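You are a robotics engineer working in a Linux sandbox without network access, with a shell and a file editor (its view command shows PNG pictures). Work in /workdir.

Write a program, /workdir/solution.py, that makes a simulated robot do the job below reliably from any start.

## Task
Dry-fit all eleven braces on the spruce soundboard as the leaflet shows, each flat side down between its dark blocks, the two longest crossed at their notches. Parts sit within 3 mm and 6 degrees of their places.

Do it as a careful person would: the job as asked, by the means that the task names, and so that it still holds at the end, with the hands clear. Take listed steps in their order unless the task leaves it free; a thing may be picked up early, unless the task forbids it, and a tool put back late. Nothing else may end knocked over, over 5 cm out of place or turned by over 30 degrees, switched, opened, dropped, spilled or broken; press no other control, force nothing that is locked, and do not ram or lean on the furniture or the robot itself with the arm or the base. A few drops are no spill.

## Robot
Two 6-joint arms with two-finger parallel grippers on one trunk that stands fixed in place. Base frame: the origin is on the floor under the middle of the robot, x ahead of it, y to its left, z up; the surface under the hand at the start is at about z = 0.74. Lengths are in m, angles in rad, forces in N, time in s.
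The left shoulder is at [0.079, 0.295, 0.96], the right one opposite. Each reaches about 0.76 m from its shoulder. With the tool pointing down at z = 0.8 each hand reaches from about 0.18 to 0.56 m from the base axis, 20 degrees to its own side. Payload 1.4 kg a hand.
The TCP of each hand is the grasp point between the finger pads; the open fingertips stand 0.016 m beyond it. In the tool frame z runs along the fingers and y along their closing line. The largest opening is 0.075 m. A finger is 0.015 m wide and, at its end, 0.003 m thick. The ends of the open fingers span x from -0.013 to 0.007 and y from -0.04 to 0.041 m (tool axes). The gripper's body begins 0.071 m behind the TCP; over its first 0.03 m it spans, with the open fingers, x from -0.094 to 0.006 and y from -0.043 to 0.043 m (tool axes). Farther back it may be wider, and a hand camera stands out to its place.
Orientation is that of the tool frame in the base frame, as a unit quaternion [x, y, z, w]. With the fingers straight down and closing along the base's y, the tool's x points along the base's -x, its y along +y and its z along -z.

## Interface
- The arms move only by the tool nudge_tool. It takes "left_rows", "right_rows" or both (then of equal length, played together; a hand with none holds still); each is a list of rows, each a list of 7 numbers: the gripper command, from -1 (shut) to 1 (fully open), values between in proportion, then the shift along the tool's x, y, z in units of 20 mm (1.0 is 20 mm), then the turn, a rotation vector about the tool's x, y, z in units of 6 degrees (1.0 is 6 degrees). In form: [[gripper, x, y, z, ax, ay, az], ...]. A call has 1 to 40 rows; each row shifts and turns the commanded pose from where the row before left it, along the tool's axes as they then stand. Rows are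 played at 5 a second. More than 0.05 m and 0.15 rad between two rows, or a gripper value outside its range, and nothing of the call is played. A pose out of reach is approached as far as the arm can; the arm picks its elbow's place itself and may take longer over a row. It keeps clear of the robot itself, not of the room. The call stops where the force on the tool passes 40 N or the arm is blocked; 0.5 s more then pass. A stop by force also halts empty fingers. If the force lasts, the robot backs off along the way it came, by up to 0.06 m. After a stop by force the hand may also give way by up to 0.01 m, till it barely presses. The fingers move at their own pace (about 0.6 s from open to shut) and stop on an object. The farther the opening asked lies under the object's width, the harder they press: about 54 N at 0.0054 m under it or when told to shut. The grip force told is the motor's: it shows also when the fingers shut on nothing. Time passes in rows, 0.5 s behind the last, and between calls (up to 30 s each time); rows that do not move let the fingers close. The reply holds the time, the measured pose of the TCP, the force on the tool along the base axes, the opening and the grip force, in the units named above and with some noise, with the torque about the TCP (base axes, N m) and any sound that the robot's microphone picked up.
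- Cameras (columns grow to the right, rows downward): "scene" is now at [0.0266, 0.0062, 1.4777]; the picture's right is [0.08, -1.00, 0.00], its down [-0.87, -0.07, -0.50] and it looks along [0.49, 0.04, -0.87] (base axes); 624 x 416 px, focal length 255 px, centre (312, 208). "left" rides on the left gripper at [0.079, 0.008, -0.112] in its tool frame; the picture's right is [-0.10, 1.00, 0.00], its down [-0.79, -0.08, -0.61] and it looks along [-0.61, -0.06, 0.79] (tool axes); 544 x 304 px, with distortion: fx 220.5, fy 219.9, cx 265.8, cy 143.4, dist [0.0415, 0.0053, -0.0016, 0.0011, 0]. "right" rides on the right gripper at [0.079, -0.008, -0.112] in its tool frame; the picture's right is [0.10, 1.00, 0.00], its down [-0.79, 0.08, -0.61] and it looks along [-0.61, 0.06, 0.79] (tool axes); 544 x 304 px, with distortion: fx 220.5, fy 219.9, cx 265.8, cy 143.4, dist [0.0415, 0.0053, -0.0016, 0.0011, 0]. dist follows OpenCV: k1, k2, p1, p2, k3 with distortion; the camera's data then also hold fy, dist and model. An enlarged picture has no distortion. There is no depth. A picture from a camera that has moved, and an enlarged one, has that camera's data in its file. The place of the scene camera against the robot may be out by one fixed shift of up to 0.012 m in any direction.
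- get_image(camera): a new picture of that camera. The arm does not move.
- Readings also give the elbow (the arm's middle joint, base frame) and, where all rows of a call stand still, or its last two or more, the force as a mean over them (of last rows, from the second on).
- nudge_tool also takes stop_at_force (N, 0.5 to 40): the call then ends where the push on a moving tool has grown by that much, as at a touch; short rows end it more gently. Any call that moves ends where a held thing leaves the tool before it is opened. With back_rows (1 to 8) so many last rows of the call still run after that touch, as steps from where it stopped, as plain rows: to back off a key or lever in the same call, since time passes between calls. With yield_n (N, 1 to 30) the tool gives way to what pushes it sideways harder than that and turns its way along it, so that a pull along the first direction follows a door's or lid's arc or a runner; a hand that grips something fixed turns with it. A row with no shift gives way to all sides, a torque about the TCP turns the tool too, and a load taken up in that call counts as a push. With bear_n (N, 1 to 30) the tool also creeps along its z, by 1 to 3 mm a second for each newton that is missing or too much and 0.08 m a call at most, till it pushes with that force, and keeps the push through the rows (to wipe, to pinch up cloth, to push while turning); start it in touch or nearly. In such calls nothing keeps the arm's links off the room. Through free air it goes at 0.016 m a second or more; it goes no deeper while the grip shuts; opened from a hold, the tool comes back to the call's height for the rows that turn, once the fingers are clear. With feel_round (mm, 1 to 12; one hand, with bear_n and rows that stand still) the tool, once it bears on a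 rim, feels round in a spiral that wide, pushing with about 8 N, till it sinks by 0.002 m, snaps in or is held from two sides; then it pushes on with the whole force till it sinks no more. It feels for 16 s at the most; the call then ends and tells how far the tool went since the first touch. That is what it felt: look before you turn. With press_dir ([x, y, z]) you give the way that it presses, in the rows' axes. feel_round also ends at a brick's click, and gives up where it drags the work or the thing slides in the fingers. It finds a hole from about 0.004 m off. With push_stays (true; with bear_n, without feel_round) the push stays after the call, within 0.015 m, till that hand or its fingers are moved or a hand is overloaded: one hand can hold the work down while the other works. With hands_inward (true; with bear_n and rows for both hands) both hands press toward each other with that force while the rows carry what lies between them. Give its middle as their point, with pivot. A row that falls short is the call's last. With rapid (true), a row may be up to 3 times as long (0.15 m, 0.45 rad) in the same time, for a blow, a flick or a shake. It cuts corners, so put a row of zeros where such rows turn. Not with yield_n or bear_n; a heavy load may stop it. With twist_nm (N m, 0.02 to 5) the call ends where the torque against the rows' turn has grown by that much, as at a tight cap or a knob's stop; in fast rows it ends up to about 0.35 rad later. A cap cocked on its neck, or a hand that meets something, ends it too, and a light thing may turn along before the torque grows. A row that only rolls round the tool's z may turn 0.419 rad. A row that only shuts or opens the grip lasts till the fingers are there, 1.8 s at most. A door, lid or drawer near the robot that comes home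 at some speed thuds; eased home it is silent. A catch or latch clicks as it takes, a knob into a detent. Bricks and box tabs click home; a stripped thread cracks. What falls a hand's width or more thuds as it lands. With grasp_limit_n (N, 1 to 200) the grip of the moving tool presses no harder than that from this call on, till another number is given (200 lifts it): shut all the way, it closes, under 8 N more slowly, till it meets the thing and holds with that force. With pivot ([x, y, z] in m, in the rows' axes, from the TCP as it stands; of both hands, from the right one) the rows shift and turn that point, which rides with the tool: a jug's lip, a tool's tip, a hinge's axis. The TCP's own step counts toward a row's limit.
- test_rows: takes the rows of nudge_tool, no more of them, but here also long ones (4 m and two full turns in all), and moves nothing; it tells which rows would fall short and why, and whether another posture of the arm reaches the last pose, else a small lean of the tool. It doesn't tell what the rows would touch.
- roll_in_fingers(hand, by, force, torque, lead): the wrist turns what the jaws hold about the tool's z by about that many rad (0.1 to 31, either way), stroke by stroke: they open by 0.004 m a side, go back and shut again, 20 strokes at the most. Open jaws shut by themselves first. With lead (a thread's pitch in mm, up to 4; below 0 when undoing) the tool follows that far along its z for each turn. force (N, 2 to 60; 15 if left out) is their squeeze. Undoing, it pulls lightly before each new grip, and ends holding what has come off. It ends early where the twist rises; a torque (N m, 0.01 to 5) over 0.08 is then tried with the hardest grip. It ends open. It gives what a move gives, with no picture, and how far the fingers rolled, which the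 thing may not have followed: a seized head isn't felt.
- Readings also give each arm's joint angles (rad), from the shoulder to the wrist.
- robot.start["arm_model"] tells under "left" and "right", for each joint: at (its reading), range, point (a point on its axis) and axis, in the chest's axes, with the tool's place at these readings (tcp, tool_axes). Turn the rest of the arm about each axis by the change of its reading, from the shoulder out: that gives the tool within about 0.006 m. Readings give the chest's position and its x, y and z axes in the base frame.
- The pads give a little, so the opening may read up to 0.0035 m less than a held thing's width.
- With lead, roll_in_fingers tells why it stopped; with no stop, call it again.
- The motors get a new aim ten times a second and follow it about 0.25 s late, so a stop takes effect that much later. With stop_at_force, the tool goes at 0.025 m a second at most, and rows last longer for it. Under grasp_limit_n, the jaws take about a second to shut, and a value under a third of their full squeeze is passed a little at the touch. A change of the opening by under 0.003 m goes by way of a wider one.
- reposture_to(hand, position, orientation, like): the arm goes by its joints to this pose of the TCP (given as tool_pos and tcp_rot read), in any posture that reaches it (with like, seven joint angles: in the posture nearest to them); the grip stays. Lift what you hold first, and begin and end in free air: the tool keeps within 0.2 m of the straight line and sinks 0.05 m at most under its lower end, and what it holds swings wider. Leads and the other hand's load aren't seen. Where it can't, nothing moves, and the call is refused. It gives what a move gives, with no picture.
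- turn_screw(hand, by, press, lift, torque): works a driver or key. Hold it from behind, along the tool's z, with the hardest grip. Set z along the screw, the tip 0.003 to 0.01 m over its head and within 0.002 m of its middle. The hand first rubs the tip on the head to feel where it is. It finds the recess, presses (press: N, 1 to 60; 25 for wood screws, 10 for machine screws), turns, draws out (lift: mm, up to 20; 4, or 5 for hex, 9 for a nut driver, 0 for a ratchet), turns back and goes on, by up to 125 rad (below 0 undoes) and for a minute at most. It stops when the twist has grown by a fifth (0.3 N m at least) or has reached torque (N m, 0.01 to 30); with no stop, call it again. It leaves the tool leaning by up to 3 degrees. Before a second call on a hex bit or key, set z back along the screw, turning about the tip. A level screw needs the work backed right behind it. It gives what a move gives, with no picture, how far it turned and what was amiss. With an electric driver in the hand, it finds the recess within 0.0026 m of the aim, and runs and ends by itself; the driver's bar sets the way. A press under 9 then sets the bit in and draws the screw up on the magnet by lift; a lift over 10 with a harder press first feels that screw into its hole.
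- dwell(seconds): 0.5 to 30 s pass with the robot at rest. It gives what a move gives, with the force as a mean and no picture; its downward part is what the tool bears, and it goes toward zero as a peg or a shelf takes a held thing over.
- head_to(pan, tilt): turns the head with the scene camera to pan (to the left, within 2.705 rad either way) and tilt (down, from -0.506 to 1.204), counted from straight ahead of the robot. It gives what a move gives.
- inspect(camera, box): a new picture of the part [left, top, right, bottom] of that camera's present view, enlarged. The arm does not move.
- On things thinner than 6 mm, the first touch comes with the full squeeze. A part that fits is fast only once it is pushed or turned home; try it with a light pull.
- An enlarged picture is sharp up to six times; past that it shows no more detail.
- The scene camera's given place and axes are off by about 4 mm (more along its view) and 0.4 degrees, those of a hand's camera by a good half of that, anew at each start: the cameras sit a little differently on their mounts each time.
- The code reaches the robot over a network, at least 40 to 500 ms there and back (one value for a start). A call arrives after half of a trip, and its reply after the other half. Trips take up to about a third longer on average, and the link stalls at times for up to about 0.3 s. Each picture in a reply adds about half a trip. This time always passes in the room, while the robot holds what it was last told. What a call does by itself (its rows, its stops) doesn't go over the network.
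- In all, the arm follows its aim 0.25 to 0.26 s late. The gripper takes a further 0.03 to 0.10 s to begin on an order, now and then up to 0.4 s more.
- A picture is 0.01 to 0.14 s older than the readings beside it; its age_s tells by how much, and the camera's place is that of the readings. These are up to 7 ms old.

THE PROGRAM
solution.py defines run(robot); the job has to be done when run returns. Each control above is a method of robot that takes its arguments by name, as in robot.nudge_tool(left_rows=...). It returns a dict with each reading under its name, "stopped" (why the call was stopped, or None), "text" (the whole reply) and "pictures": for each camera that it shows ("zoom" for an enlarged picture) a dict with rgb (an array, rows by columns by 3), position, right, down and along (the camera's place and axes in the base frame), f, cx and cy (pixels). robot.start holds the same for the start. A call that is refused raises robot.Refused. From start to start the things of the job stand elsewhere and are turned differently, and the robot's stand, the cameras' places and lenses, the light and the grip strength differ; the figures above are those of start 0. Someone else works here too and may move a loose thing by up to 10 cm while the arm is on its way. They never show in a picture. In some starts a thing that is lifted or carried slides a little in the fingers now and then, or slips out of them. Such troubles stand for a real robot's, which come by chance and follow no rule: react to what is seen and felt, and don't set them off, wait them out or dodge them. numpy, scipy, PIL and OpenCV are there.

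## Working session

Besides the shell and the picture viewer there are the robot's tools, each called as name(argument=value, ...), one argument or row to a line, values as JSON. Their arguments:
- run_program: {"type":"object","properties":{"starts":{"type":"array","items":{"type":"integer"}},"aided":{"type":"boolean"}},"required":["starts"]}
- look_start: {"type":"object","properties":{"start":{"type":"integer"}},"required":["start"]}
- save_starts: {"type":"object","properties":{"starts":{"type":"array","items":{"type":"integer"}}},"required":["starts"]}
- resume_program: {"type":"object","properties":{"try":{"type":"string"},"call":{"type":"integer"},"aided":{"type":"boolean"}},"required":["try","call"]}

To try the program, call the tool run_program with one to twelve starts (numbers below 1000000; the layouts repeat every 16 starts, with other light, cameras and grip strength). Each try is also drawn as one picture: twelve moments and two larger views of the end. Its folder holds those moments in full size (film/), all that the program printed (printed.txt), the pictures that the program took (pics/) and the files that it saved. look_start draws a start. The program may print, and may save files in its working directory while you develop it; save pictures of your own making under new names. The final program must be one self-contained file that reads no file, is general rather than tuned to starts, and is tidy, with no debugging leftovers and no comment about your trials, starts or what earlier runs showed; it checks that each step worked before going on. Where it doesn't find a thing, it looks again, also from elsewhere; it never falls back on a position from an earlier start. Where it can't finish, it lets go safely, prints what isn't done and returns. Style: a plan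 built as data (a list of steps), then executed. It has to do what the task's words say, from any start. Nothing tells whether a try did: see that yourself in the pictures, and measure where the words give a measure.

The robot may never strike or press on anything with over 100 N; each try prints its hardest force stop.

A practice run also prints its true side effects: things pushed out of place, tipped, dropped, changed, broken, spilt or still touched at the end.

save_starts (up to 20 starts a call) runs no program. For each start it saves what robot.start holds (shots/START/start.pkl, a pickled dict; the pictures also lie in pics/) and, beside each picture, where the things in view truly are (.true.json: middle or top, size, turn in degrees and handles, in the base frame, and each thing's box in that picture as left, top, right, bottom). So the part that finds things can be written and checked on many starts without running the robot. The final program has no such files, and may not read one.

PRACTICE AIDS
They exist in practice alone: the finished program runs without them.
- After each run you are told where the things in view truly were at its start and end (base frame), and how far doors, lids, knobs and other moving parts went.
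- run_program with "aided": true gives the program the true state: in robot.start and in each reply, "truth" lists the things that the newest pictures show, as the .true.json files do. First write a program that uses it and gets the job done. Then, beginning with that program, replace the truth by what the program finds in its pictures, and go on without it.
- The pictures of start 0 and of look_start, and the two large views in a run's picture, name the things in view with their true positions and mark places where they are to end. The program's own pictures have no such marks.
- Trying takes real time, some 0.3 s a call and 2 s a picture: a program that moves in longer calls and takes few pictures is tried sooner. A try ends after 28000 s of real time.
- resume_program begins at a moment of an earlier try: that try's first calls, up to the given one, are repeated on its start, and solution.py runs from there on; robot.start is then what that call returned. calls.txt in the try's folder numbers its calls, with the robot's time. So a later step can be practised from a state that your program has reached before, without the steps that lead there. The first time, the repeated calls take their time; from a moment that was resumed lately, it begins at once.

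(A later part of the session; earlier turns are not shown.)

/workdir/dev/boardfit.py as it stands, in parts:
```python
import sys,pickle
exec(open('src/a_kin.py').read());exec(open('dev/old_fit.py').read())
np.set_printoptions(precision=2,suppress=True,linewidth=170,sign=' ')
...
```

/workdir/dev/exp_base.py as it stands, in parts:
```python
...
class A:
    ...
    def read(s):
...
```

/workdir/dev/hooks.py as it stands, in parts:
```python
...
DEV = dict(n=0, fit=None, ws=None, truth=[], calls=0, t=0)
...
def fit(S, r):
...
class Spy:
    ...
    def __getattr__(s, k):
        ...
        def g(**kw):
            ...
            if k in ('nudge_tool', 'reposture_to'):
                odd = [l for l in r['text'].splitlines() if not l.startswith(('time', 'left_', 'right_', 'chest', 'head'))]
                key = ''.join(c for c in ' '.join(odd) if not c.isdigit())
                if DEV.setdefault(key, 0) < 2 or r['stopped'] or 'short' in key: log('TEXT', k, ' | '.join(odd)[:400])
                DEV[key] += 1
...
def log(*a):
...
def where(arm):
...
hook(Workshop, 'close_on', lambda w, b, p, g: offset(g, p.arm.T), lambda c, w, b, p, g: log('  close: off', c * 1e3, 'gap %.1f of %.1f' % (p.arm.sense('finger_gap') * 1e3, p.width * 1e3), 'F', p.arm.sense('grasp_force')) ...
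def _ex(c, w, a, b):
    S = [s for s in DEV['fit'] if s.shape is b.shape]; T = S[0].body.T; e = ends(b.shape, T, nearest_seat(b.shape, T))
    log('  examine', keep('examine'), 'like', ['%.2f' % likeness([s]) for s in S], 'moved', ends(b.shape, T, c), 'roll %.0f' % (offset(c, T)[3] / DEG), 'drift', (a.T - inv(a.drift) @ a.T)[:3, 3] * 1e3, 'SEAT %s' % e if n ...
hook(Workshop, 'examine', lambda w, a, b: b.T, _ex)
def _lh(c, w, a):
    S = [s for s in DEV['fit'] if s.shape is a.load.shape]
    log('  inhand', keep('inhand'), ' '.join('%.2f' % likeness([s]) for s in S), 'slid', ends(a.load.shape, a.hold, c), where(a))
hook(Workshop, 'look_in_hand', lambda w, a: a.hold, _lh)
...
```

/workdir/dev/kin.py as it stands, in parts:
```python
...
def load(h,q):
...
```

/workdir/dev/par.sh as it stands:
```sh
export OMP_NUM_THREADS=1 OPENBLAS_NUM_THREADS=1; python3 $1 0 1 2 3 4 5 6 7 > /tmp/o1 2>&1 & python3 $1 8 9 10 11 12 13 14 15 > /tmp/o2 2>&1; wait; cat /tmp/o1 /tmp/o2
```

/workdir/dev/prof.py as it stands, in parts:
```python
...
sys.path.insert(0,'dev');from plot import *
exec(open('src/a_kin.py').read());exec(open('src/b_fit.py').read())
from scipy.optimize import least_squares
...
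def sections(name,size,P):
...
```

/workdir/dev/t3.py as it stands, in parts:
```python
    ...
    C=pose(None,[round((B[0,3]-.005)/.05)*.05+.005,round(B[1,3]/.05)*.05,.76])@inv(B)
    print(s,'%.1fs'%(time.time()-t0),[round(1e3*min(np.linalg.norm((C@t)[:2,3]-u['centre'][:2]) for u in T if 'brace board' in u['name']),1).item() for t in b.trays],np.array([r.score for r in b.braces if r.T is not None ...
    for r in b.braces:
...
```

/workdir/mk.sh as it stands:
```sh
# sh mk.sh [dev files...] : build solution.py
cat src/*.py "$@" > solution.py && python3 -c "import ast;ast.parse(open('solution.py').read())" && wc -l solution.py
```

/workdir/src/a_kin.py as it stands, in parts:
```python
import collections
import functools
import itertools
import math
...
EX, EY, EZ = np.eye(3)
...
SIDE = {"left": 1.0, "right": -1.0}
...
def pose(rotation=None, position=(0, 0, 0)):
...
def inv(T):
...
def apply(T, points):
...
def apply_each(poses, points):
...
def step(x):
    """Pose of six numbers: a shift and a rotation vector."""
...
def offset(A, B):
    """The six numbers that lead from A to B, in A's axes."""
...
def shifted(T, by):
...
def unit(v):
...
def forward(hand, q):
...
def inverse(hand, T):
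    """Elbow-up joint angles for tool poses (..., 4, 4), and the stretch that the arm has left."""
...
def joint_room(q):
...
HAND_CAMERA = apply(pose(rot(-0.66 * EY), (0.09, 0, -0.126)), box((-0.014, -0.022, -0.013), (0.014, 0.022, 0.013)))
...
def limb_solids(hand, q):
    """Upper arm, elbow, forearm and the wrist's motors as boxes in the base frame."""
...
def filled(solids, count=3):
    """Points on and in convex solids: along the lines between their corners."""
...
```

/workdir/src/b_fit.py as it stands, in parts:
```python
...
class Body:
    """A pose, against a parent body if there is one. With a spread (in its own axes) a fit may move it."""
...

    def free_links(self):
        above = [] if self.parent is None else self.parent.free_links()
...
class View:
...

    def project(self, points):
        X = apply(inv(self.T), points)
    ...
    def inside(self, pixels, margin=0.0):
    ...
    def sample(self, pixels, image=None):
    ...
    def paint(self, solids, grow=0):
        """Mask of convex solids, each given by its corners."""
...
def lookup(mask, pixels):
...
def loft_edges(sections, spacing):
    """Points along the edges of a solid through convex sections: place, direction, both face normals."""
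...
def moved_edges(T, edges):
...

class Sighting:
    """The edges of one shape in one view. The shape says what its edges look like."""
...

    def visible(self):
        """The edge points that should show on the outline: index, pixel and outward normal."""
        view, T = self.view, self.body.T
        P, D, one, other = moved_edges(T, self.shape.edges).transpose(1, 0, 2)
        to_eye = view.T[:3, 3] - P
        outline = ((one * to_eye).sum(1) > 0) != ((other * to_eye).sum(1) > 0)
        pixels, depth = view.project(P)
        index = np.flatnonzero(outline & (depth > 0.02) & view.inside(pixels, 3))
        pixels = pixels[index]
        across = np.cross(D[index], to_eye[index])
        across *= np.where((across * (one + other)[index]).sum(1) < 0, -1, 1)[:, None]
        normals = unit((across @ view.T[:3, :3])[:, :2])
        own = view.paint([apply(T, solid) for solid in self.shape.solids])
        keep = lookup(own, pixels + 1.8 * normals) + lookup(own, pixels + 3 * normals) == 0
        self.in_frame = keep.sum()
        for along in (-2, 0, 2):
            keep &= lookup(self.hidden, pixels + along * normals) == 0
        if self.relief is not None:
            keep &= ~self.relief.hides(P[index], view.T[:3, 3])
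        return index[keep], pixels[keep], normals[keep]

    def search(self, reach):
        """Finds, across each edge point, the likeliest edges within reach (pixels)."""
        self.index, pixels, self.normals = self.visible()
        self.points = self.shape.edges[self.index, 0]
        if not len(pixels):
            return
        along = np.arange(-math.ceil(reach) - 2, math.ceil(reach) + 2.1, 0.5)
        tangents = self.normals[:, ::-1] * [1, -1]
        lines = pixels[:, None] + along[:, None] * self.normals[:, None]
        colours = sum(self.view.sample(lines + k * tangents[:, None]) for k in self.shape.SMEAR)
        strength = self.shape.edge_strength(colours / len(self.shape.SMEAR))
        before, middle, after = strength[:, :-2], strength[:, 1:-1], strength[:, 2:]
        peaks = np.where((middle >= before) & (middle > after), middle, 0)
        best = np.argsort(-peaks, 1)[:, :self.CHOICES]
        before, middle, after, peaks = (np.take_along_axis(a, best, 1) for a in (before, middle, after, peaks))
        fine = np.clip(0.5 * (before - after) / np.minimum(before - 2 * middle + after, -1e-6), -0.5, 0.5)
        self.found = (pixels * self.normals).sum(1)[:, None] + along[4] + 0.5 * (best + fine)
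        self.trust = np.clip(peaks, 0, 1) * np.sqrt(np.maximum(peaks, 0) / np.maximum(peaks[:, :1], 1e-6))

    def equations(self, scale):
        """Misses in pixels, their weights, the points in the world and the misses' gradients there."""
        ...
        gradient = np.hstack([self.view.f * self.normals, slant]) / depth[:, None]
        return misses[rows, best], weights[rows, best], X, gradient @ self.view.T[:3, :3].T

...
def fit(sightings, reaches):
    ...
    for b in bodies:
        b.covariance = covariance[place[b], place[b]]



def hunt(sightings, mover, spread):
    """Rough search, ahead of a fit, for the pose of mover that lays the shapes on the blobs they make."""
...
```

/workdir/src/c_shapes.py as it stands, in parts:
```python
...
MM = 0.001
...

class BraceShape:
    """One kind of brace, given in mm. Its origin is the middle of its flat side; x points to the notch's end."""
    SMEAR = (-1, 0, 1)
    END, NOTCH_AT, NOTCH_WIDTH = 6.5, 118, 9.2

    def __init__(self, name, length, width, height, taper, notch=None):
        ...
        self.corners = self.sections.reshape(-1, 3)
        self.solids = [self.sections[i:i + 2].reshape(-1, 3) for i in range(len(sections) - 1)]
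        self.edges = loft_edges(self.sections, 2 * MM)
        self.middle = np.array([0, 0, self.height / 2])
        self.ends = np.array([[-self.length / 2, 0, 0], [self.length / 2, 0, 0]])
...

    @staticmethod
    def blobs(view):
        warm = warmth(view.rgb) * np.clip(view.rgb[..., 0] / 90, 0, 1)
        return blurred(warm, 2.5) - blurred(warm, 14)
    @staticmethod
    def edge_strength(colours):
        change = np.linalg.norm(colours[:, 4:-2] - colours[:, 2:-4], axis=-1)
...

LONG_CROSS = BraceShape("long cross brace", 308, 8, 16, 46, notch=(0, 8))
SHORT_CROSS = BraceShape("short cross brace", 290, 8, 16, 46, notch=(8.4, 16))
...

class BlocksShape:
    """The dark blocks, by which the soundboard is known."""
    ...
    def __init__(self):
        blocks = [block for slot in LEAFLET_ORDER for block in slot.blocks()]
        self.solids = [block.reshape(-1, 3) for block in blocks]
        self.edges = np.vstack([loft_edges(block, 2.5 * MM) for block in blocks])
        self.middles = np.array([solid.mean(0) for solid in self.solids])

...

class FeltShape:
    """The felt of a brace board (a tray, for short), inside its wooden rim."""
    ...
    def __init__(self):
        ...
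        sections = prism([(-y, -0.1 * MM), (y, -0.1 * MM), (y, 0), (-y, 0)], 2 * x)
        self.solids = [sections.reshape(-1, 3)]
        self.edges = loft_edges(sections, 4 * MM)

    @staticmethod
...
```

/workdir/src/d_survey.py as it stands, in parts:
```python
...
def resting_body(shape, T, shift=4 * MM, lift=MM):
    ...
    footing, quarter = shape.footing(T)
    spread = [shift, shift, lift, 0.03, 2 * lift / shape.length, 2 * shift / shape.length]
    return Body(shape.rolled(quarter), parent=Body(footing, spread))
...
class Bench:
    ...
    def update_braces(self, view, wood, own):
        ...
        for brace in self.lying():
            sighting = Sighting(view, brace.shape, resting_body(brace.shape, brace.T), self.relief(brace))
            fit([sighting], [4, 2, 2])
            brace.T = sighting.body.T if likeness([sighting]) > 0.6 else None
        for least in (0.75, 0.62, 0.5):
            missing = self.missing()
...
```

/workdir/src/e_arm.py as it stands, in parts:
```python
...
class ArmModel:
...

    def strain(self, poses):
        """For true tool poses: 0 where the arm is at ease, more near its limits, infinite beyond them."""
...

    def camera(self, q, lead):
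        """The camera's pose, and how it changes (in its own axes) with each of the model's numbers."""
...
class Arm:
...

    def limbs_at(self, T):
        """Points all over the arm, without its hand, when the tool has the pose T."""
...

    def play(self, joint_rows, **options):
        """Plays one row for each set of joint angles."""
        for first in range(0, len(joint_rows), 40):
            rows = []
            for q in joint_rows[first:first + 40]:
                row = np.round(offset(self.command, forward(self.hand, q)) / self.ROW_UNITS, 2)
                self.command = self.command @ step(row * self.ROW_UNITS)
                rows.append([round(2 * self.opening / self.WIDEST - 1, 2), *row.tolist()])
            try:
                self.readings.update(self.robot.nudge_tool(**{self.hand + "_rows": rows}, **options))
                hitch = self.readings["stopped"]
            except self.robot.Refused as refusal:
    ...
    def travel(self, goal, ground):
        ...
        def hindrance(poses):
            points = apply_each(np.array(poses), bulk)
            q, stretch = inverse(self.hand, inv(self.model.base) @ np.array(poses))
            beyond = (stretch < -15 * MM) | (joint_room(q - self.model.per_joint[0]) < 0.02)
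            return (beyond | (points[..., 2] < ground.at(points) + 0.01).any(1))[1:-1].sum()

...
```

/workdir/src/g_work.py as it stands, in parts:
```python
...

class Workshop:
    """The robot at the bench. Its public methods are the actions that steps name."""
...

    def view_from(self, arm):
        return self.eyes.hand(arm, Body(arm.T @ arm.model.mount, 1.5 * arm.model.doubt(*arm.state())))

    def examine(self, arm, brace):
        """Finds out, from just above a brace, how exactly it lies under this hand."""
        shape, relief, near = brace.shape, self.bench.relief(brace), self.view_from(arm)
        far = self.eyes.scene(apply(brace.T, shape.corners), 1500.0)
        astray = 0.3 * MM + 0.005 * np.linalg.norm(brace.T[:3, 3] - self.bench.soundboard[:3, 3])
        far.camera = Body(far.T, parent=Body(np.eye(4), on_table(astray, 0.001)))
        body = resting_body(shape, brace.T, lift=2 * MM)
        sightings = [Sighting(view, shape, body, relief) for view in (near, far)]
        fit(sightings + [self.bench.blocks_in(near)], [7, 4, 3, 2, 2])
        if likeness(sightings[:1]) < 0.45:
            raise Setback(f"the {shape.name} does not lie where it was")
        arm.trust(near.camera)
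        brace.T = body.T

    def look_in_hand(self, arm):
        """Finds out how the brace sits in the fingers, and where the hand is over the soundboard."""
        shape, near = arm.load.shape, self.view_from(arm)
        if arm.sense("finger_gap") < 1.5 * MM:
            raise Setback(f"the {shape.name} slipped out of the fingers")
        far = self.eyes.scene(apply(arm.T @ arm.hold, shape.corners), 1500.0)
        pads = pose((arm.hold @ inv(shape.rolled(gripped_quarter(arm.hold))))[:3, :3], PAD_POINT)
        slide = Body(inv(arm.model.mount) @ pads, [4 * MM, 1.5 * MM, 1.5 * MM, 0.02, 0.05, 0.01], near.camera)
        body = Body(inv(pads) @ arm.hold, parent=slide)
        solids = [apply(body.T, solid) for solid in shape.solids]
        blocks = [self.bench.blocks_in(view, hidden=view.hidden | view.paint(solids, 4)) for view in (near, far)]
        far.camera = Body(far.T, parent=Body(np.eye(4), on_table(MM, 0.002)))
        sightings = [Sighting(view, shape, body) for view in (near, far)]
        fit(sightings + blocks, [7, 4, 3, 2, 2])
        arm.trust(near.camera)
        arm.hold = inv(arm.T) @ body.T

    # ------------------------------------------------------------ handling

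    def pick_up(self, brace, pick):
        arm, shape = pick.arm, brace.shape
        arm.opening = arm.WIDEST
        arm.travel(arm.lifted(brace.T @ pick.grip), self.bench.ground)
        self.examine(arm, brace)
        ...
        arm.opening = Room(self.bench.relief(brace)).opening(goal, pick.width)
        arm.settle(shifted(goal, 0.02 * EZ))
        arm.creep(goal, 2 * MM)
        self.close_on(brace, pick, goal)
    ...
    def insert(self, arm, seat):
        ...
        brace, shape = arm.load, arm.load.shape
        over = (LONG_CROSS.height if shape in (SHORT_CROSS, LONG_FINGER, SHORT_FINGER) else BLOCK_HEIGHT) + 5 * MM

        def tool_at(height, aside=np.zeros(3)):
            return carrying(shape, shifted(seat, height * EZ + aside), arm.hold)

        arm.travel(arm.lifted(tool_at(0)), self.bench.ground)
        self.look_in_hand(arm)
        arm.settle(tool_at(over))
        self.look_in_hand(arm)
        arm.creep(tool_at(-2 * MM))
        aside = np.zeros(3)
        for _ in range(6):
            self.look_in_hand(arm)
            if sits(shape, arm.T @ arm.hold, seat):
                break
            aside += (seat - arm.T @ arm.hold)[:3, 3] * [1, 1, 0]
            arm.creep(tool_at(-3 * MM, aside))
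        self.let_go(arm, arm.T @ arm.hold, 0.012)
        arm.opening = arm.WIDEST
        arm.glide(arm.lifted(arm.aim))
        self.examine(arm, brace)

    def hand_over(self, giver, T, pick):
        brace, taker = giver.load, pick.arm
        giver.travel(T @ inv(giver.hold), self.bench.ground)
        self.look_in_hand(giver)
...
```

View /workdir/dev/a.png

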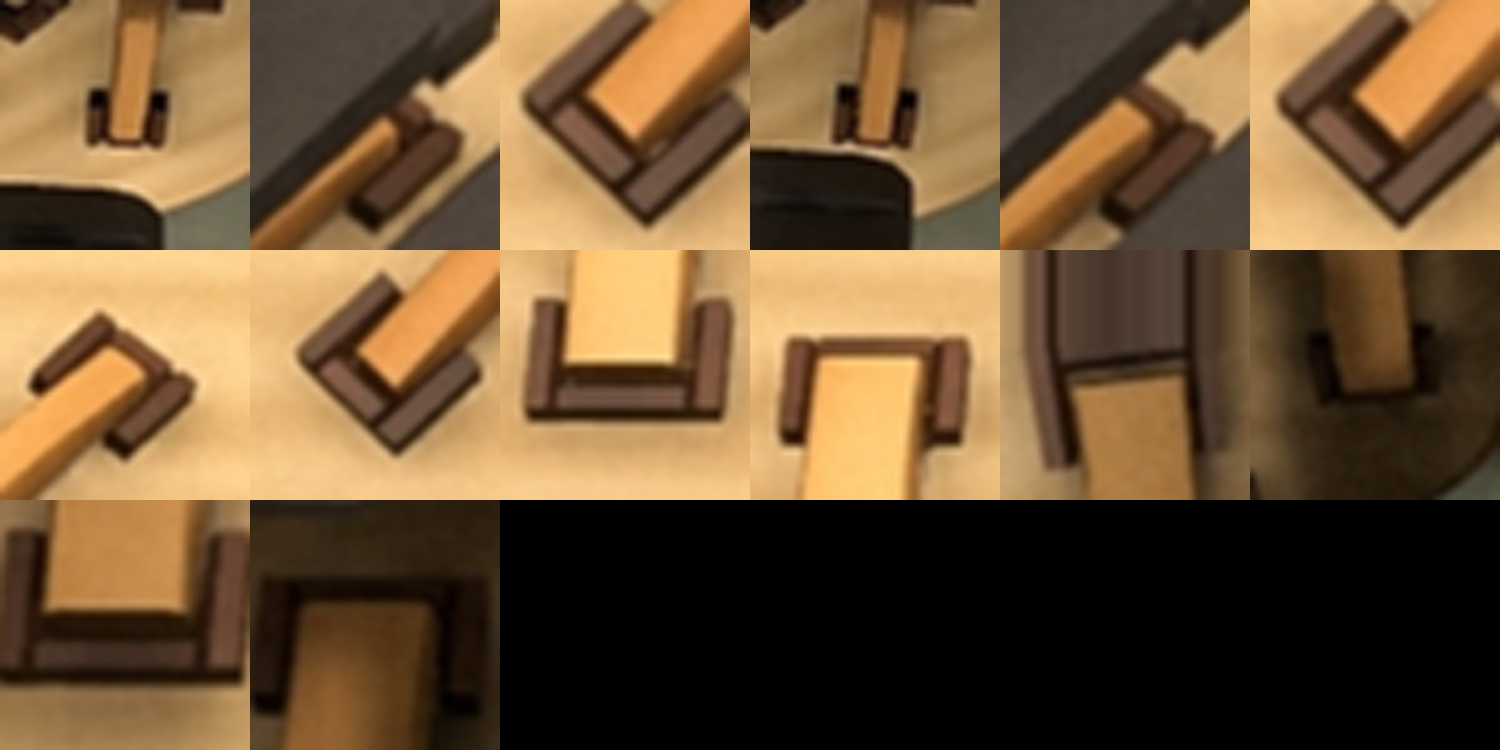

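```bash
cd /workdir && python3 - <<'E'
p='src/b_fit.py';s=open(p).read()
a=s.index("    def visible(self):");b=s.index("    def equations(")
s=s[:a]+'''    def visible(self):
        """The edge points that should show: their indices, pixels, normals in the picture and two faces.

        The first face is the one from which the normal points away.
        """
        view, T, eye = self.view, self.body.T, self.view.T[:3, 3]
        edges = moved_edges(T, self.shape.edges)
        pixels, depth = view.project(edges[:, 0])
        facing = (edges[:, 2:] * (eye - edges[:, :1])).sum(2) > 0
        order = np.argsort(-3 * facing - edges[:, 2:, 2], axis=1)
        faces = np.take_along_axis(edges[:, 2:], order[..., None], 1)
        shows = self.shape.shows(faces, facing.sum(1))
        index = np.flatnonzero(shows & (depth > 0.02) & view.inside(pixels, 3))
        P, D, pixels, faces, crease = edges[index, 0], edges[index, 1], pixels[index], faces[index], facing[index].all(1)
        outward = faces[:, 1] + np.where(crease, -1, 1)[:, None] * faces[:, 0]
        across = np.cross(D, eye - P)
        normals = unit((across @ view.T[:3, :3])[:, :2]) * np.sign((across * outward).sum(1))[:, None]
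        own = view.paint([apply(T, solid) for solid in self.shape.solids])
        keep = (lookup(own, pixels + 1.8 * normals) + lookup(own, pixels + 3 * normals) == 0) | crease
        self.in_frame = keep.sum()
        for along in (-2, 0, 2):
            keep &= lookup(self.hidden, pixels + along * normals) == 0
        if self.relief is not None:
            keep &= ~self.relief.hides(P, eye)
        return index[keep], pixels[keep], normals[keep], faces[keep, 0, 2] > 0.5, crease[keep]

    def search(self, reach):
        """Finds, across each edge point, the likeliest edges within reach (pixels)."""
        index, pixels, self.normals, lit, crease = self.visible()
        self.points, self.weights = self.shape.edges[index, 0], self.shape.weights[index]
        if not len(pixels):
            return
        along = np.arange(-math.ceil(reach) - 2, math.ceil(reach) + 2.1, 0.5)
        tangents = self.normals[:, ::-1] * [1, -1]
        lines = pixels[:, None] + along[:, None] * self.normals[:, None]
        colours = np.mean([self.view.sample(lines + k * tangents[:, None]) for k in self.shape.SMEAR], 0)
        strength = self.shape.edge_strength(colours, lit[:, None], crease[:, None])
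        before, middle, after = strength[:, :-2], strength[:, 1:-1], strength[:, 2:]
        peaks = np.where((middle >= before) & (middle > after), middle, 0)
        best = np.argsort(-peaks, 1)[:, :self.CHOICES]
        before, middle, after, peaks = (np.take_along_axis(a, best, 1) for a in (before, middle, after, peaks))
        fine = np.clip(0.5 * (before - after) / np.minimum(before - 2 * middle + after, -1e-6), -0.5, 0.5)
        self.found = (pixels * self.normals).sum(1)[:, None] + along[4] + 0.5 * (best + fine)
        self.trust = np.clip(peaks, 0, 1) * np.sqrt(np.maximum(peaks, 0) / np.maximum(peaks[:, :1], 1e-6))

'''+s[b:]
s=s.replace('''        """The edge points that should show: their indices, pixels, normals in the picture and two faces.

        The first face is the one from which the normal points away.
        """''','''        """The edge points that should show: index, pixel, outward normal, whether lit and whether on a crease."""''')
s=s.replace("return misses[rows, best], weights[rows, best], X,","return misses[rows, best], weights[rows, best] * self.weights, X,")
s=s.replace('''class Sighting:''','''class Shape:
    """Something that can be fitted to pictures: convex solids, and weighted points along their edges."""
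    SMEAR = (-1, 0, 1)  # Pixels along an edge over which its colours are averaged.

    def __init__(self, solids, edges):
        self.solids, self.edges, self.weights = solids, edges, np.ones(len(edges))

    def shows(self, faces, facing):
        """Which edges to look for, given their faces' normals and how many of the two face the camera."""
        return facing == 1


class Sighting:''')
s=s.replace("covariance[place[b], place[b]]\n\n\n\n","covariance[place[b], place[b]]\n\n\n")
open(p,'w').write(s)

p='src/c_shapes.py';s=open(p).read()
s=s.replace("class BraceShape:","class BraceShape(Shape):").replace("class BlocksShape:","class BlocksShape(Shape):").replace("class FeltShape:","class FeltShape(Shape):").replace("    SMEAR = (-1, 0, 1)\n","")
s=s.replace('''        self.solids = [self.sections[i:i + 2].reshape(-1, 3) for i in range(len(sections) - 1)]
        self.edges = loft_edges(self.sections, 2 * MM)
''','''        super().__init__([self.sections[i:i + 2].reshape(-1, 3) for i in range(len(sections) - 1)],
                         loft_edges(self.sections, 2 * MM))
        self.sawn = np.abs(self.edges[:, 2:, 0]).max(1) > 0.9  # The edges of the ends and of the notch's walls.
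        self.weights[~self.sawn] = 0.15  # Points along one long edge share their errors.
''')
a=s.index("    @staticmethod\n    def edge_strength(colours):\n        change");b=s.index("LONG_CROSS = ")
s=s[:a]+'''    def shows(self, faces, facing):
        """Sawn faces lie in the shade, so only their upper edges show well."""
        return np.where(self.sawn, (facing > 0) & (faces[:, 0, 2] > 0.5), facing == 1)

    @staticmethod
    def edge_strength(colours, lit, crease):
        change = np.linalg.norm(colours[:, 4:-2] - colours[:, 2:-4], axis=-1)
        warm = warmth(colours)
        contrast = (colours[:, :-6, 0] + 6) / (colours[:, 6:, 0] + 6)
        warmer = (warm[:, :-6] > warm[:, 6:] + 0.05) & (contrast > 0.65 * lit) & ~crease
        brighter = contrast > np.where(crease, 1.12, 1.4)
        return np.where(warmer | brighter & lit, change / 12, brighter * 0.5 * change / (change + 30)) * (warm[:, :-6] > 0.5)


'''+s[b:]
s=s.replace('''        self.solids = [block.reshape(-1, 3) for block in blocks]
        self.edges = np.vstack([loft_edges(block, 2.5 * MM) for block in blocks])
''','''        super().__init__([block.reshape(-1, 3) for block in blocks],
                         np.vstack([loft_edges(block, 2.5 * MM) for block in blocks]))
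''').replace('''        self.solids = [sections.reshape(-1, 3)]
        self.edges = loft_edges(sections, 4 * MM)
''','''        super().__init__([sections.reshape(-1, 3)], loft_edges(sections, 4 * MM))
''').replace("def edge_strength(colours):","def edge_strength(colours, lit, crease):")
open(p,'w').write(s)
E
sed -i 's/,np.array(\[r.score for r in b.braces if r.T is not None\]))/,np.array([sc(r) for r in b.braces if r.T is not None]))/; s/r.score/sc(r)/; 1a def sc(r):\n    S=Sighting(v,r.shape,resting_body(r.shape,r.T),b.relief(r));fit([S],[2]);return likeness([S])' dev/t3.py; sh dev/par.sh dev/t3.py
cat > dev/t10.py <<'E'
exec(open('dev/lib.py').read())
d=pickle.load(open('runs/010_start0/x1.pkl','rb'))
n,C,S,res,M=d['right']
for q,l,s,w in S:
  for qq in ([q] if abs(l).max()<.03 else [q,q+l]):
    P=apply(forward('right',qq),Room.HAND);L=filled(limb_solids('right',qq)[2:]);i=np.linalg.norm(P[:,:2],axis=1).argmin();j=np.linalg.norm(L[:,:2],axis=1).argmin()
    print(qq,P[i]*1e3,round(np.linalg.norm(P[i,:2]),3),L[j]*1e3,round(np.linalg.norm(L[j,:2]),3))
E
python3 dev/t10.py | sort -k1,2 | tail -7
```

```text
0 6.5s [0.7, 0.2] [ 0.88  0.95  0.95  0.91  0.94  0.83  0.85  0.83  0.81  0.9   0.84]
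    reversed short cross brace
    medium tone bar [ 1.   -0.02 -0.51] tilt 4/8 score 0.83 [0.144, 0.007, 0.014]
1 3.4s [0.9, 0.7] [ 0.89  0.94  0.89  0.9   0.96  0.93  0.77  0.89  0.86  0.91  0.89]
    short tone bar [ 3.95  7.99 -8.39] tilt 90/10 score 0.77 [0.106, 0.007, 0.013]
2 3.6s [1.1, 0.2] [ 0.88  0.94  0.89  0.87  0.95  0.86  0.89  0.91  0.91  0.88  0.89]
3 3.6s [1.0, 0.2] [ 0.9   0.94  0.89  0.93  0.95  0.91  0.83  0.86  0.84  0.91  0.91]
4 5.2s [0.7, 0.3] [ 0.89  0.94  0.93  0.94  0.93  0.88  0.93  0.91  0.85  0.92  0.9 ]
5 5.8s [0.8, 0.4] [ 0.88  0.92  0.74  0.9   0.8   0.81  0.91  0.83  0.88  0.92  0.86]
    flat neck graft [ 4.37 -2.84 -5.62] tilt 1/16 score 0.74 [0.124, 0.015, 0.009]
6 3.6s [0.2, 0.7] [ 0.88  0.92  0.86  0.92  0.94  0.83  0.88  0.91  0.83  0.88  0.86]
    thick shoulder bar [ 0.37  2.12  0.55] tilt 1/0 score 0.92 [0.196, 0.012, 0.017]
7 4.5s [0.6, 0.4] [ 0.89  0.92  0.89  0.9   0.93  0.77  0.89  0.89  0.85  0.87  0.86]
8 4.8s [0.9, 0.7] [ 0.89  0.94  0.89  0.92  0.94  0.92  0.78  0.92  0.91  0.92  0.87]
9 3.3s [1.0, 0.1] [ 0.86  0.95  0.83  0.91  0.93  0.93  0.94  0.91  0.91  0.88  0.88]
10 4.5s [1.3, 0.3] [ 0.88  0.94  0.92  0.85  0.94  0.77  0.79  0.88  0.87  0.91  0.88]
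    short tone bar [ 5.23  4.5  -5.56] tilt 0/6 score 0.79 [0.106, 0.007, 0.013]
11 5.1s [1.0, 0.4] [ 0.88  0.9   0.95  0.91  0.89  0.91  0.94  0.91  0.89  0.89  0.86]
    reversed short cross brace
12 4.6s [0.3, 0.7] [ 0.87  0.93  0.95  0.93  0.92  0.88  0.92  0.89  0.88  0.89  0.9 ]
13 4.5s [0.6, 0.8] [ 0.87  0.93  0.79  0.91  0.83  0.91  0.87  0.91  0.89  0.92  0.89]
    short tone bar [ 7.99  7.9  -9.5 ] tilt 1/0 score 0.87 [0.106, 0.007, 0.013]
14 4.6s [0.4, 0.8] [ 0.91  0.92  0.91  0.91  0.93  0.84  0.93  0.82  0.83  0.89  0.87]
15 3.1s [0.2, 1.0] [ 0.89  0.93  0.92  0.92  0.92  0.92  0.85  0.91  0.88  0.92  0.9 ]
    medium tone bar [ 3.78 -1.46 -4.01] tilt 90/6 score 0.92 [0.144, 0.007, 0.014]
[ 0.92 -0.02  2.33  1.01 -0.67 -1.56] [104.56 -83.7  907.22] 0.134 [ 155.4 -113.6 1146.3] 0.192
[ 1.    1.04  0.76  1.11  0.11 -1.32] [ 188.01  170.69  988.71] 0.254 [ 145.7  -97.6 1124.7] 0.175
[ 1.22 -0.06  2.41  0.52 -0.25  1.02] [ 86.98 -54.48 972.98] 0.103 [ 114.3  -44.3 1065.6] 0.123
[ 1.23  0.67  1.54  1.01 -0.26  0.32] [ 156.93   30.65  962.95] 0.16 [ 124.    -8.9 1112.6] 0.124
[ 1.28 -0.01  2.34  0.62 -0.27  1.05] [ 74.6  -48.07 976.14] 0.089 [ 102.3  -27.9 1068.5] 0.106
[ 1.29  0.97  0.86  1.33 -0.59 -1.39] [  87.    146.64  918.76] 0.171 [  88.3  -72.4 1213. ] 0.114
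[ 1.3   0.75  1.47  1.1  -0.29  0.35] [ 137.     40.69  956.03] 0.143 [  107.1     9.7  1099.1] 0.108
```

```bash
cd /workdir && python3 - <<'E'
p='src/e_arm.py';s=open(p).read()
a=s.index("    def strain(self, poses):");b=s.index("    def camera(self, q, lead):")
s=s[:a]+'''    def strain(self, poses, in_passing=False):
        """For true tool poses: 0 where the arm is at ease, more near its limits, infinite beyond them."""
        q, stretch = inverse(self.hand, inv(self.base) @ poses)
        room = joint_room(q - self.per_joint[0])
        strain = np.clip(1 - room / 0.3, 0, 1) ** 2 + np.clip(1 - stretch / 0.025, 0, 1) ** 2
        camera = poses[..., :2, :3] @ HAND_CAMERA.mean(0) + poses[..., :2, 3]
        off_trunk = np.minimum(1.15 + SIDE[self.hand] * q[..., 0], 3 * (np.linalg.norm(camera, axis=-1) - 0.125))
        room = np.minimum(room, np.minimum(off_trunk, 2.67 - q[..., 2]))
        able = (room > 0.02) & (stretch > -15 * MM) if in_passing else (room > 0.07) & (stretch > 3 * MM)
        return np.where(able, strain, np.inf)

'''+s[b:]
s=s.replace('''            q, stretch = inverse(self.hand, inv(self.model.base) @ np.array(poses))
            beyond = (stretch < -15 * MM) | (joint_room(q - self.model.per_joint[0]) < 0.02)
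''','''            beyond = self.model.strain(np.array(poses), in_passing=True) == np.inf
''')
a=s.index("    def play(self");b=s.index("            try:\n                self.readings.update(self.robot.nudge")
s=s[:a]+'''    def play(self, joint_rows, **options):
        """Plays one row for each set of joint angles, or more where the step is too long for one."""
        stops = [self.command] + [forward(self.hand, q) for q in joint_rows]
        stops = [T for a, b in zip(stops, stops[1:]) for T in self.line(a, b, 0.036)]
        for first in range(0, len(stops), 40):
            rows = []
            for T in stops[first:first + 40]:
                row = np.round(offset(self.command, T) / self.ROW_UNITS, 2)
                self.command = self.command @ step(row * self.ROW_UNITS)
                rows.append([round(2 * self.opening / self.WIDEST - 1, 2), *row.tolist()])
'''+s[b:]
open(p,'w').write(s)

p='src/a_kin.py';s=open(p).read()
s=s.replace("import collections\n","import collections\nimport copy\n")
open(p,'w').write(s)

p='src/b_fit.py';s=open(p).read()
s=s.replace('''    def project(self, points):''','''    def taken_by(self, camera):
        view = copy.copy(self)
        view.camera = camera
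        return view

    def project(self, points):''')
open(p,'w').write(s)

p='src/d_survey.py';s=open(p).read()
s=s.replace("spread = [shift, shift, lift, 0.03, 2","spread = [shift, shift, lift, 30 * lift, 2")
s=s.replace('''            sighting = Sighting(view, brace.shape, resting_body(brace.shape, brace.T), self.relief(brace))
            fit([sighting], [4, 2, 2])
            brace.T = sighting.body.T if likeness([sighting]) > 0.6 else None
''','''            body = resting_body(brace.shape, brace.T, lift=0.01 * MM)
            sighting = Sighting(view, brace.shape, body, self.relief(brace))
            fit([sighting], [4, 2, 2])
            brace.T = body.T if likeness([sighting]) > 0.6 else None
''')
open(p,'w').write(s)

p='src/g_work.py';s=open(p).read()
s=s.replace('''class Workshop:''','''def side_view(arm, bench, brace, random):
    """A tool pose, near the present one, from which the hand's camera sees a brace's flank; None if there is none."""
    points, bulk, here = apply(brace.T, brace.shape.middles[::3]), arm.bulk(), arm.aim
    changes = random.normal(size=(1500, 6)) * (0.08, 0.08, 0, 0.25, 0.25, 0.7)
    poses = np.tile(here, (len(changes), 1, 1))
    poses[:, :3, :3] = Rotation.from_rotvec(changes[:, 3:]).as_matrix() @ here[:3, :3]
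    poses[:, :3, 3] += changes[:, :3]
    poses[:, 2, 3] += arm.CRUISE_Z - apply_each(poses, bulk)[..., 2].min(1)
    cameras = poses @ arm.model.mount
    X = apply_each(np.linalg.inv(cameras), points)
    right, down = np.abs(X[..., 0]) / X[..., 2], X[..., 1] / X[..., 2]
    seen = (X[..., 2] > 0) & (right < 1.1) & (down > -0.56) & (down < np.clip(right - 0.6, -0.22, 0.5))
    eye = apply(inv(brace.shape.footing(brace.T)[0]), cameras[:, :3, 3])
    flank = np.minimum(np.abs(unit(eye[:, 1:])[:, 0]), 0.75)
    worth = (seen * (seen[:, :1] + 1) * (seen[:, -1:] + 1) / np.maximum(X[..., 2], 0.15)).mean(1) * flank
    around = apply_each(poses, bulk)
    costs = arm.model.strain(poses) + np.linalg.norm(changes * (3, 3, 0, 0.5, 0.5, 0.3), axis=1) - 0.15 * worth
    costs[(around[..., 2] < bench.ground.widened(0.02).at(around) + 0.02).any(1)] = np.inf
    return poses[costs.argmin()] if costs.min() < np.inf else None


class Workshop:''')
a=s.index("    def view_from(self, arm):");b=s.index("    # ------------------------------------------------------------ handling")
s=s[:a]+'''    def view_from(self, arm):
        """A view from a hand. The blocks in it, if any, tell where the hand is."""
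        camera = Body(arm.T @ arm.model.mount, 2 * arm.model.doubt(*arm.state()))
        view = self.eyes.hand(arm, camera)
        fit([self.bench.blocks_in(view, hidden=view.hidden | view.paint(arm.load_solids(), 5))], [6, 3, 2, 2])
        arm.trust(camera)
        return view

    def view_of(self, shape, T):
        """A close view from the scene camera, trusted the less the farther it is from the blocks."""
        view = self.eyes.scene(apply(T, shape.corners), 1500.0)
        astray = MM + 0.003 * np.linalg.norm(T[:3, 3] - self.bench.soundboard[:3, 3])
        view.camera = Body(view.T, on_table(astray, 0.001))
        loads = view.paint([solid for arm in self.arms.values() for solid in arm.load_solids()], 5)
        fit([self.bench.blocks_in(view, hidden=view.hidden | loads)], [5, 3, 2])
        return view

    def examine(self, arm, brace):
        """Finds out, from the side and from just above, how exactly a brace lies under this hand."""
        shape, relief, above = brace.shape, self.bench.relief(brace), arm.aim
        views = [self.view_of(shape, brace.T), self.view_from(arm)]
        aside = side_view(arm, self.bench, brace, self.random)
        if aside is not None:
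            arm.travel(aside, self.bench.ground)
            views.append(self.view_from(arm))
        footing, lies = shape.footing(brace.T)
        ray, trials = views[0].T[:3, 3] - footing[:3, 3], []
        for rise, quarter in itertools.product((0, 8 * MM), (lies + np.arange(4)) % 4):
            body = resting_body(shape, shifted(footing, ray * rise / ray[2]) @ shape.rolled(quarter), 5 * MM, 3 * MM)
            sightings = [Sighting(view.taken_by(view.camera.as_fitted()), shape, body, relief) for view in views]
            fit(sightings, [8, 5, 3, 2, 2])
            trials.append((likeness(sightings) - 0.02 * (quarter != 0), sightings))
        sightings = max(trials, key=lambda trial: trial[0])[1]
        fit(sightings, [2])
        if likeness(sightings[1:]) < 0.45:
            raise Setback(f"the {shape.name} does not lie where it was")
        arm.trust(sightings[-1].view.camera)
        brace.T = sightings[0].body.T

    def look_in_hand(self, arm):
        """Finds out how the brace sits in the fingers, and where the hand is over the soundboard."""
        shape, near = arm.load.shape, self.view_from(arm)
        if arm.sense("finger_gap") < 1.5 * MM:
            raise Setback(f"the {shape.name} slipped out of the fingers")
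        views = [view.taken_by(view.camera.as_fitted()) for view in (near, self.view_of(shape, arm.T @ arm.hold))]
        pads = pose((arm.hold @ inv(shape.rolled(gripped_quarter(arm.hold))))[:3, :3], PAD_POINT)
        slide = Body(inv(arm.model.mount) @ pads, [3 * MM, 1.5 * MM, 0.5 * MM, 0.01, 0.007, 0.006], views[0].camera)
        body = Body(inv(pads) @ arm.hold, parent=slide)
        sightings = [Sighting(view, shape, body, self.bench.relief()) for view in views]
        fit(sightings, [7, 4, 3, 2, 2])
        arm.hold = inv(views[0].T @ inv(arm.model.mount)) @ body.T

'''+s[b:]
s=s.replace("        arm.settle(shifted(goal, 0.02 * EZ))\n        arm.creep(goal, 2 * MM)","        arm.travel(arm.lifted(goal), self.bench.ground)\n        arm.settle(shifted(goal, 0.025 * EZ))\n        arm.creep(goal, 2 * MM)")
a=s.index("        over = (LONG_CROSS");b=s.index("        self.let_go(arm, arm.T @ arm.hold, 0.012)")
s=s[:a]+'''
        def tool_at(height, aside=np.zeros(3)):
            return carrying(shape, shifted(seat, height * EZ + aside), arm.hold)

        arm.travel(arm.lifted(tool_at(0)), self.bench.ground)
        self.look_in_hand(arm)
        arm.settle(tool_at(0.025))
        self.look_in_hand(arm)
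        arm.creep(tool_at(-4 * MM), 1.5 * MM)
        aside = np.zeros(3)
        for _ in range(5):
            self.look_in_hand(arm)
            miss = (arm.T - tool_at(0))[:3, 3]
            if miss[2] < 1.3 * MM:
                break
            aside -= miss * [1, 1, 0]
            arm.creep(tool_at(-5 * MM, aside))
'''+s[b:]
s=s.replace("        self.let_go(arm, arm.T @ arm.hold, 0.012)","        self.let_go(arm, seat, 0.012)")
s=s.replace('''        arm.glide(arm.lifted(arm.aim))
        self.examine(arm, brace)
''','''        arm.glide(arm.lifted(arm.aim))
        self.examine(arm, brace)
        if not sits(shape, brace.T, seat):
            raise Setback(f"the {shape.name} is not down between its blocks")
        brace.T = seat
''')
s=s.replace("        for _ in range(6):\n            if self.bench.seated_in","        for _ in range(4):\n            if self.bench.seated_in")
open(p,'w').write(s)

p='src/b_fit.py';s=open(p).read()
s=s.replace('''    def free_links(self):''','''    def as_fitted(self):
        """A new body whose prior is what the last fit left of this one."""
        body = Body(self.T)
        body.information = np.linalg.inv(self.covariance)
        return body

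    def free_links(self):''')
open(p,'w').write(s)
p='src/e_arm.py';s=open(p).read()
s=s.replace('''    def limbs_at(self, T):''','''    def load_solids(self):
        return [apply(self.T @ self.hold, solid) for solid in self.load.shape.solids] if self.load else []

    def limbs_at(self, T):''')
open(p,'w').write(s)

p='dev/hooks.py';s=open(p).read()
s=s.replace("if not l.startswith(('time', 'left_', 'right_', 'chest', 'head'))]","if not l.startswith(('time', 'left_', 'right_', 'chest', 'head')) and 'joints allow' not in l]").replace("if DEV.setdefault(key, 0) < 2 or r['stopped'] or 'short' in key: log","if DEV.setdefault(key, 0) < 5 and odd or r['stopped']: log")
s=s.replace("def _ex(c, w, a, b):","""def tru(shape, T):
    c = [t for t in DEV['truth'] if t['name'] == shape.name]
    if not c: return ''
    t = min(c, key=lambda t: np.linalg.norm(t['centre'] - T[:3, 3])); z = apply(T, shape.corners)[:, 2] * 1e3
    return 'TRUE d%s z%d-%d(%.0f-%.0f) t%d' % (np.round((apply(T, shape.middle) - t['centre'])[:2] * 1e3).astype(int), t['foot_top_z'][0] * 1e3, t['foot_top_z'][1] * 1e3, z.min(), z.max(), t['tilt'])
def _ex(c, w, a, b):""")
s=s.replace("'like', ['%.2f' % likeness([s]) for s in S]","' '.join('%.2f' % likeness([s]) for s in S)").replace("if np.abs(e).max() < 30 else '')","if np.abs(e).max() < 30 else '', tru(b.shape, T))").replace("a.hold, c), where(a))","a.hold, c), where(a), tru(a.load.shape, a.T @ a.hold))")
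open(p,'w').write(s)
E
cat > dev/few.py <<'E'
_fb = Workshop.fit_brace
def _fb2(w, slot):
    try: _fb(w, slot)
    except Setback as e:
        log('GIVE UP', e)
        if any(a.load for a in w.arms.values()): raise
Workshop.fit_brace = _fb2
E
sh mk.sh dev/hooks.py dev/few.py; rm -rf runs/011*/pics
```

```text
1967 solution.py
```

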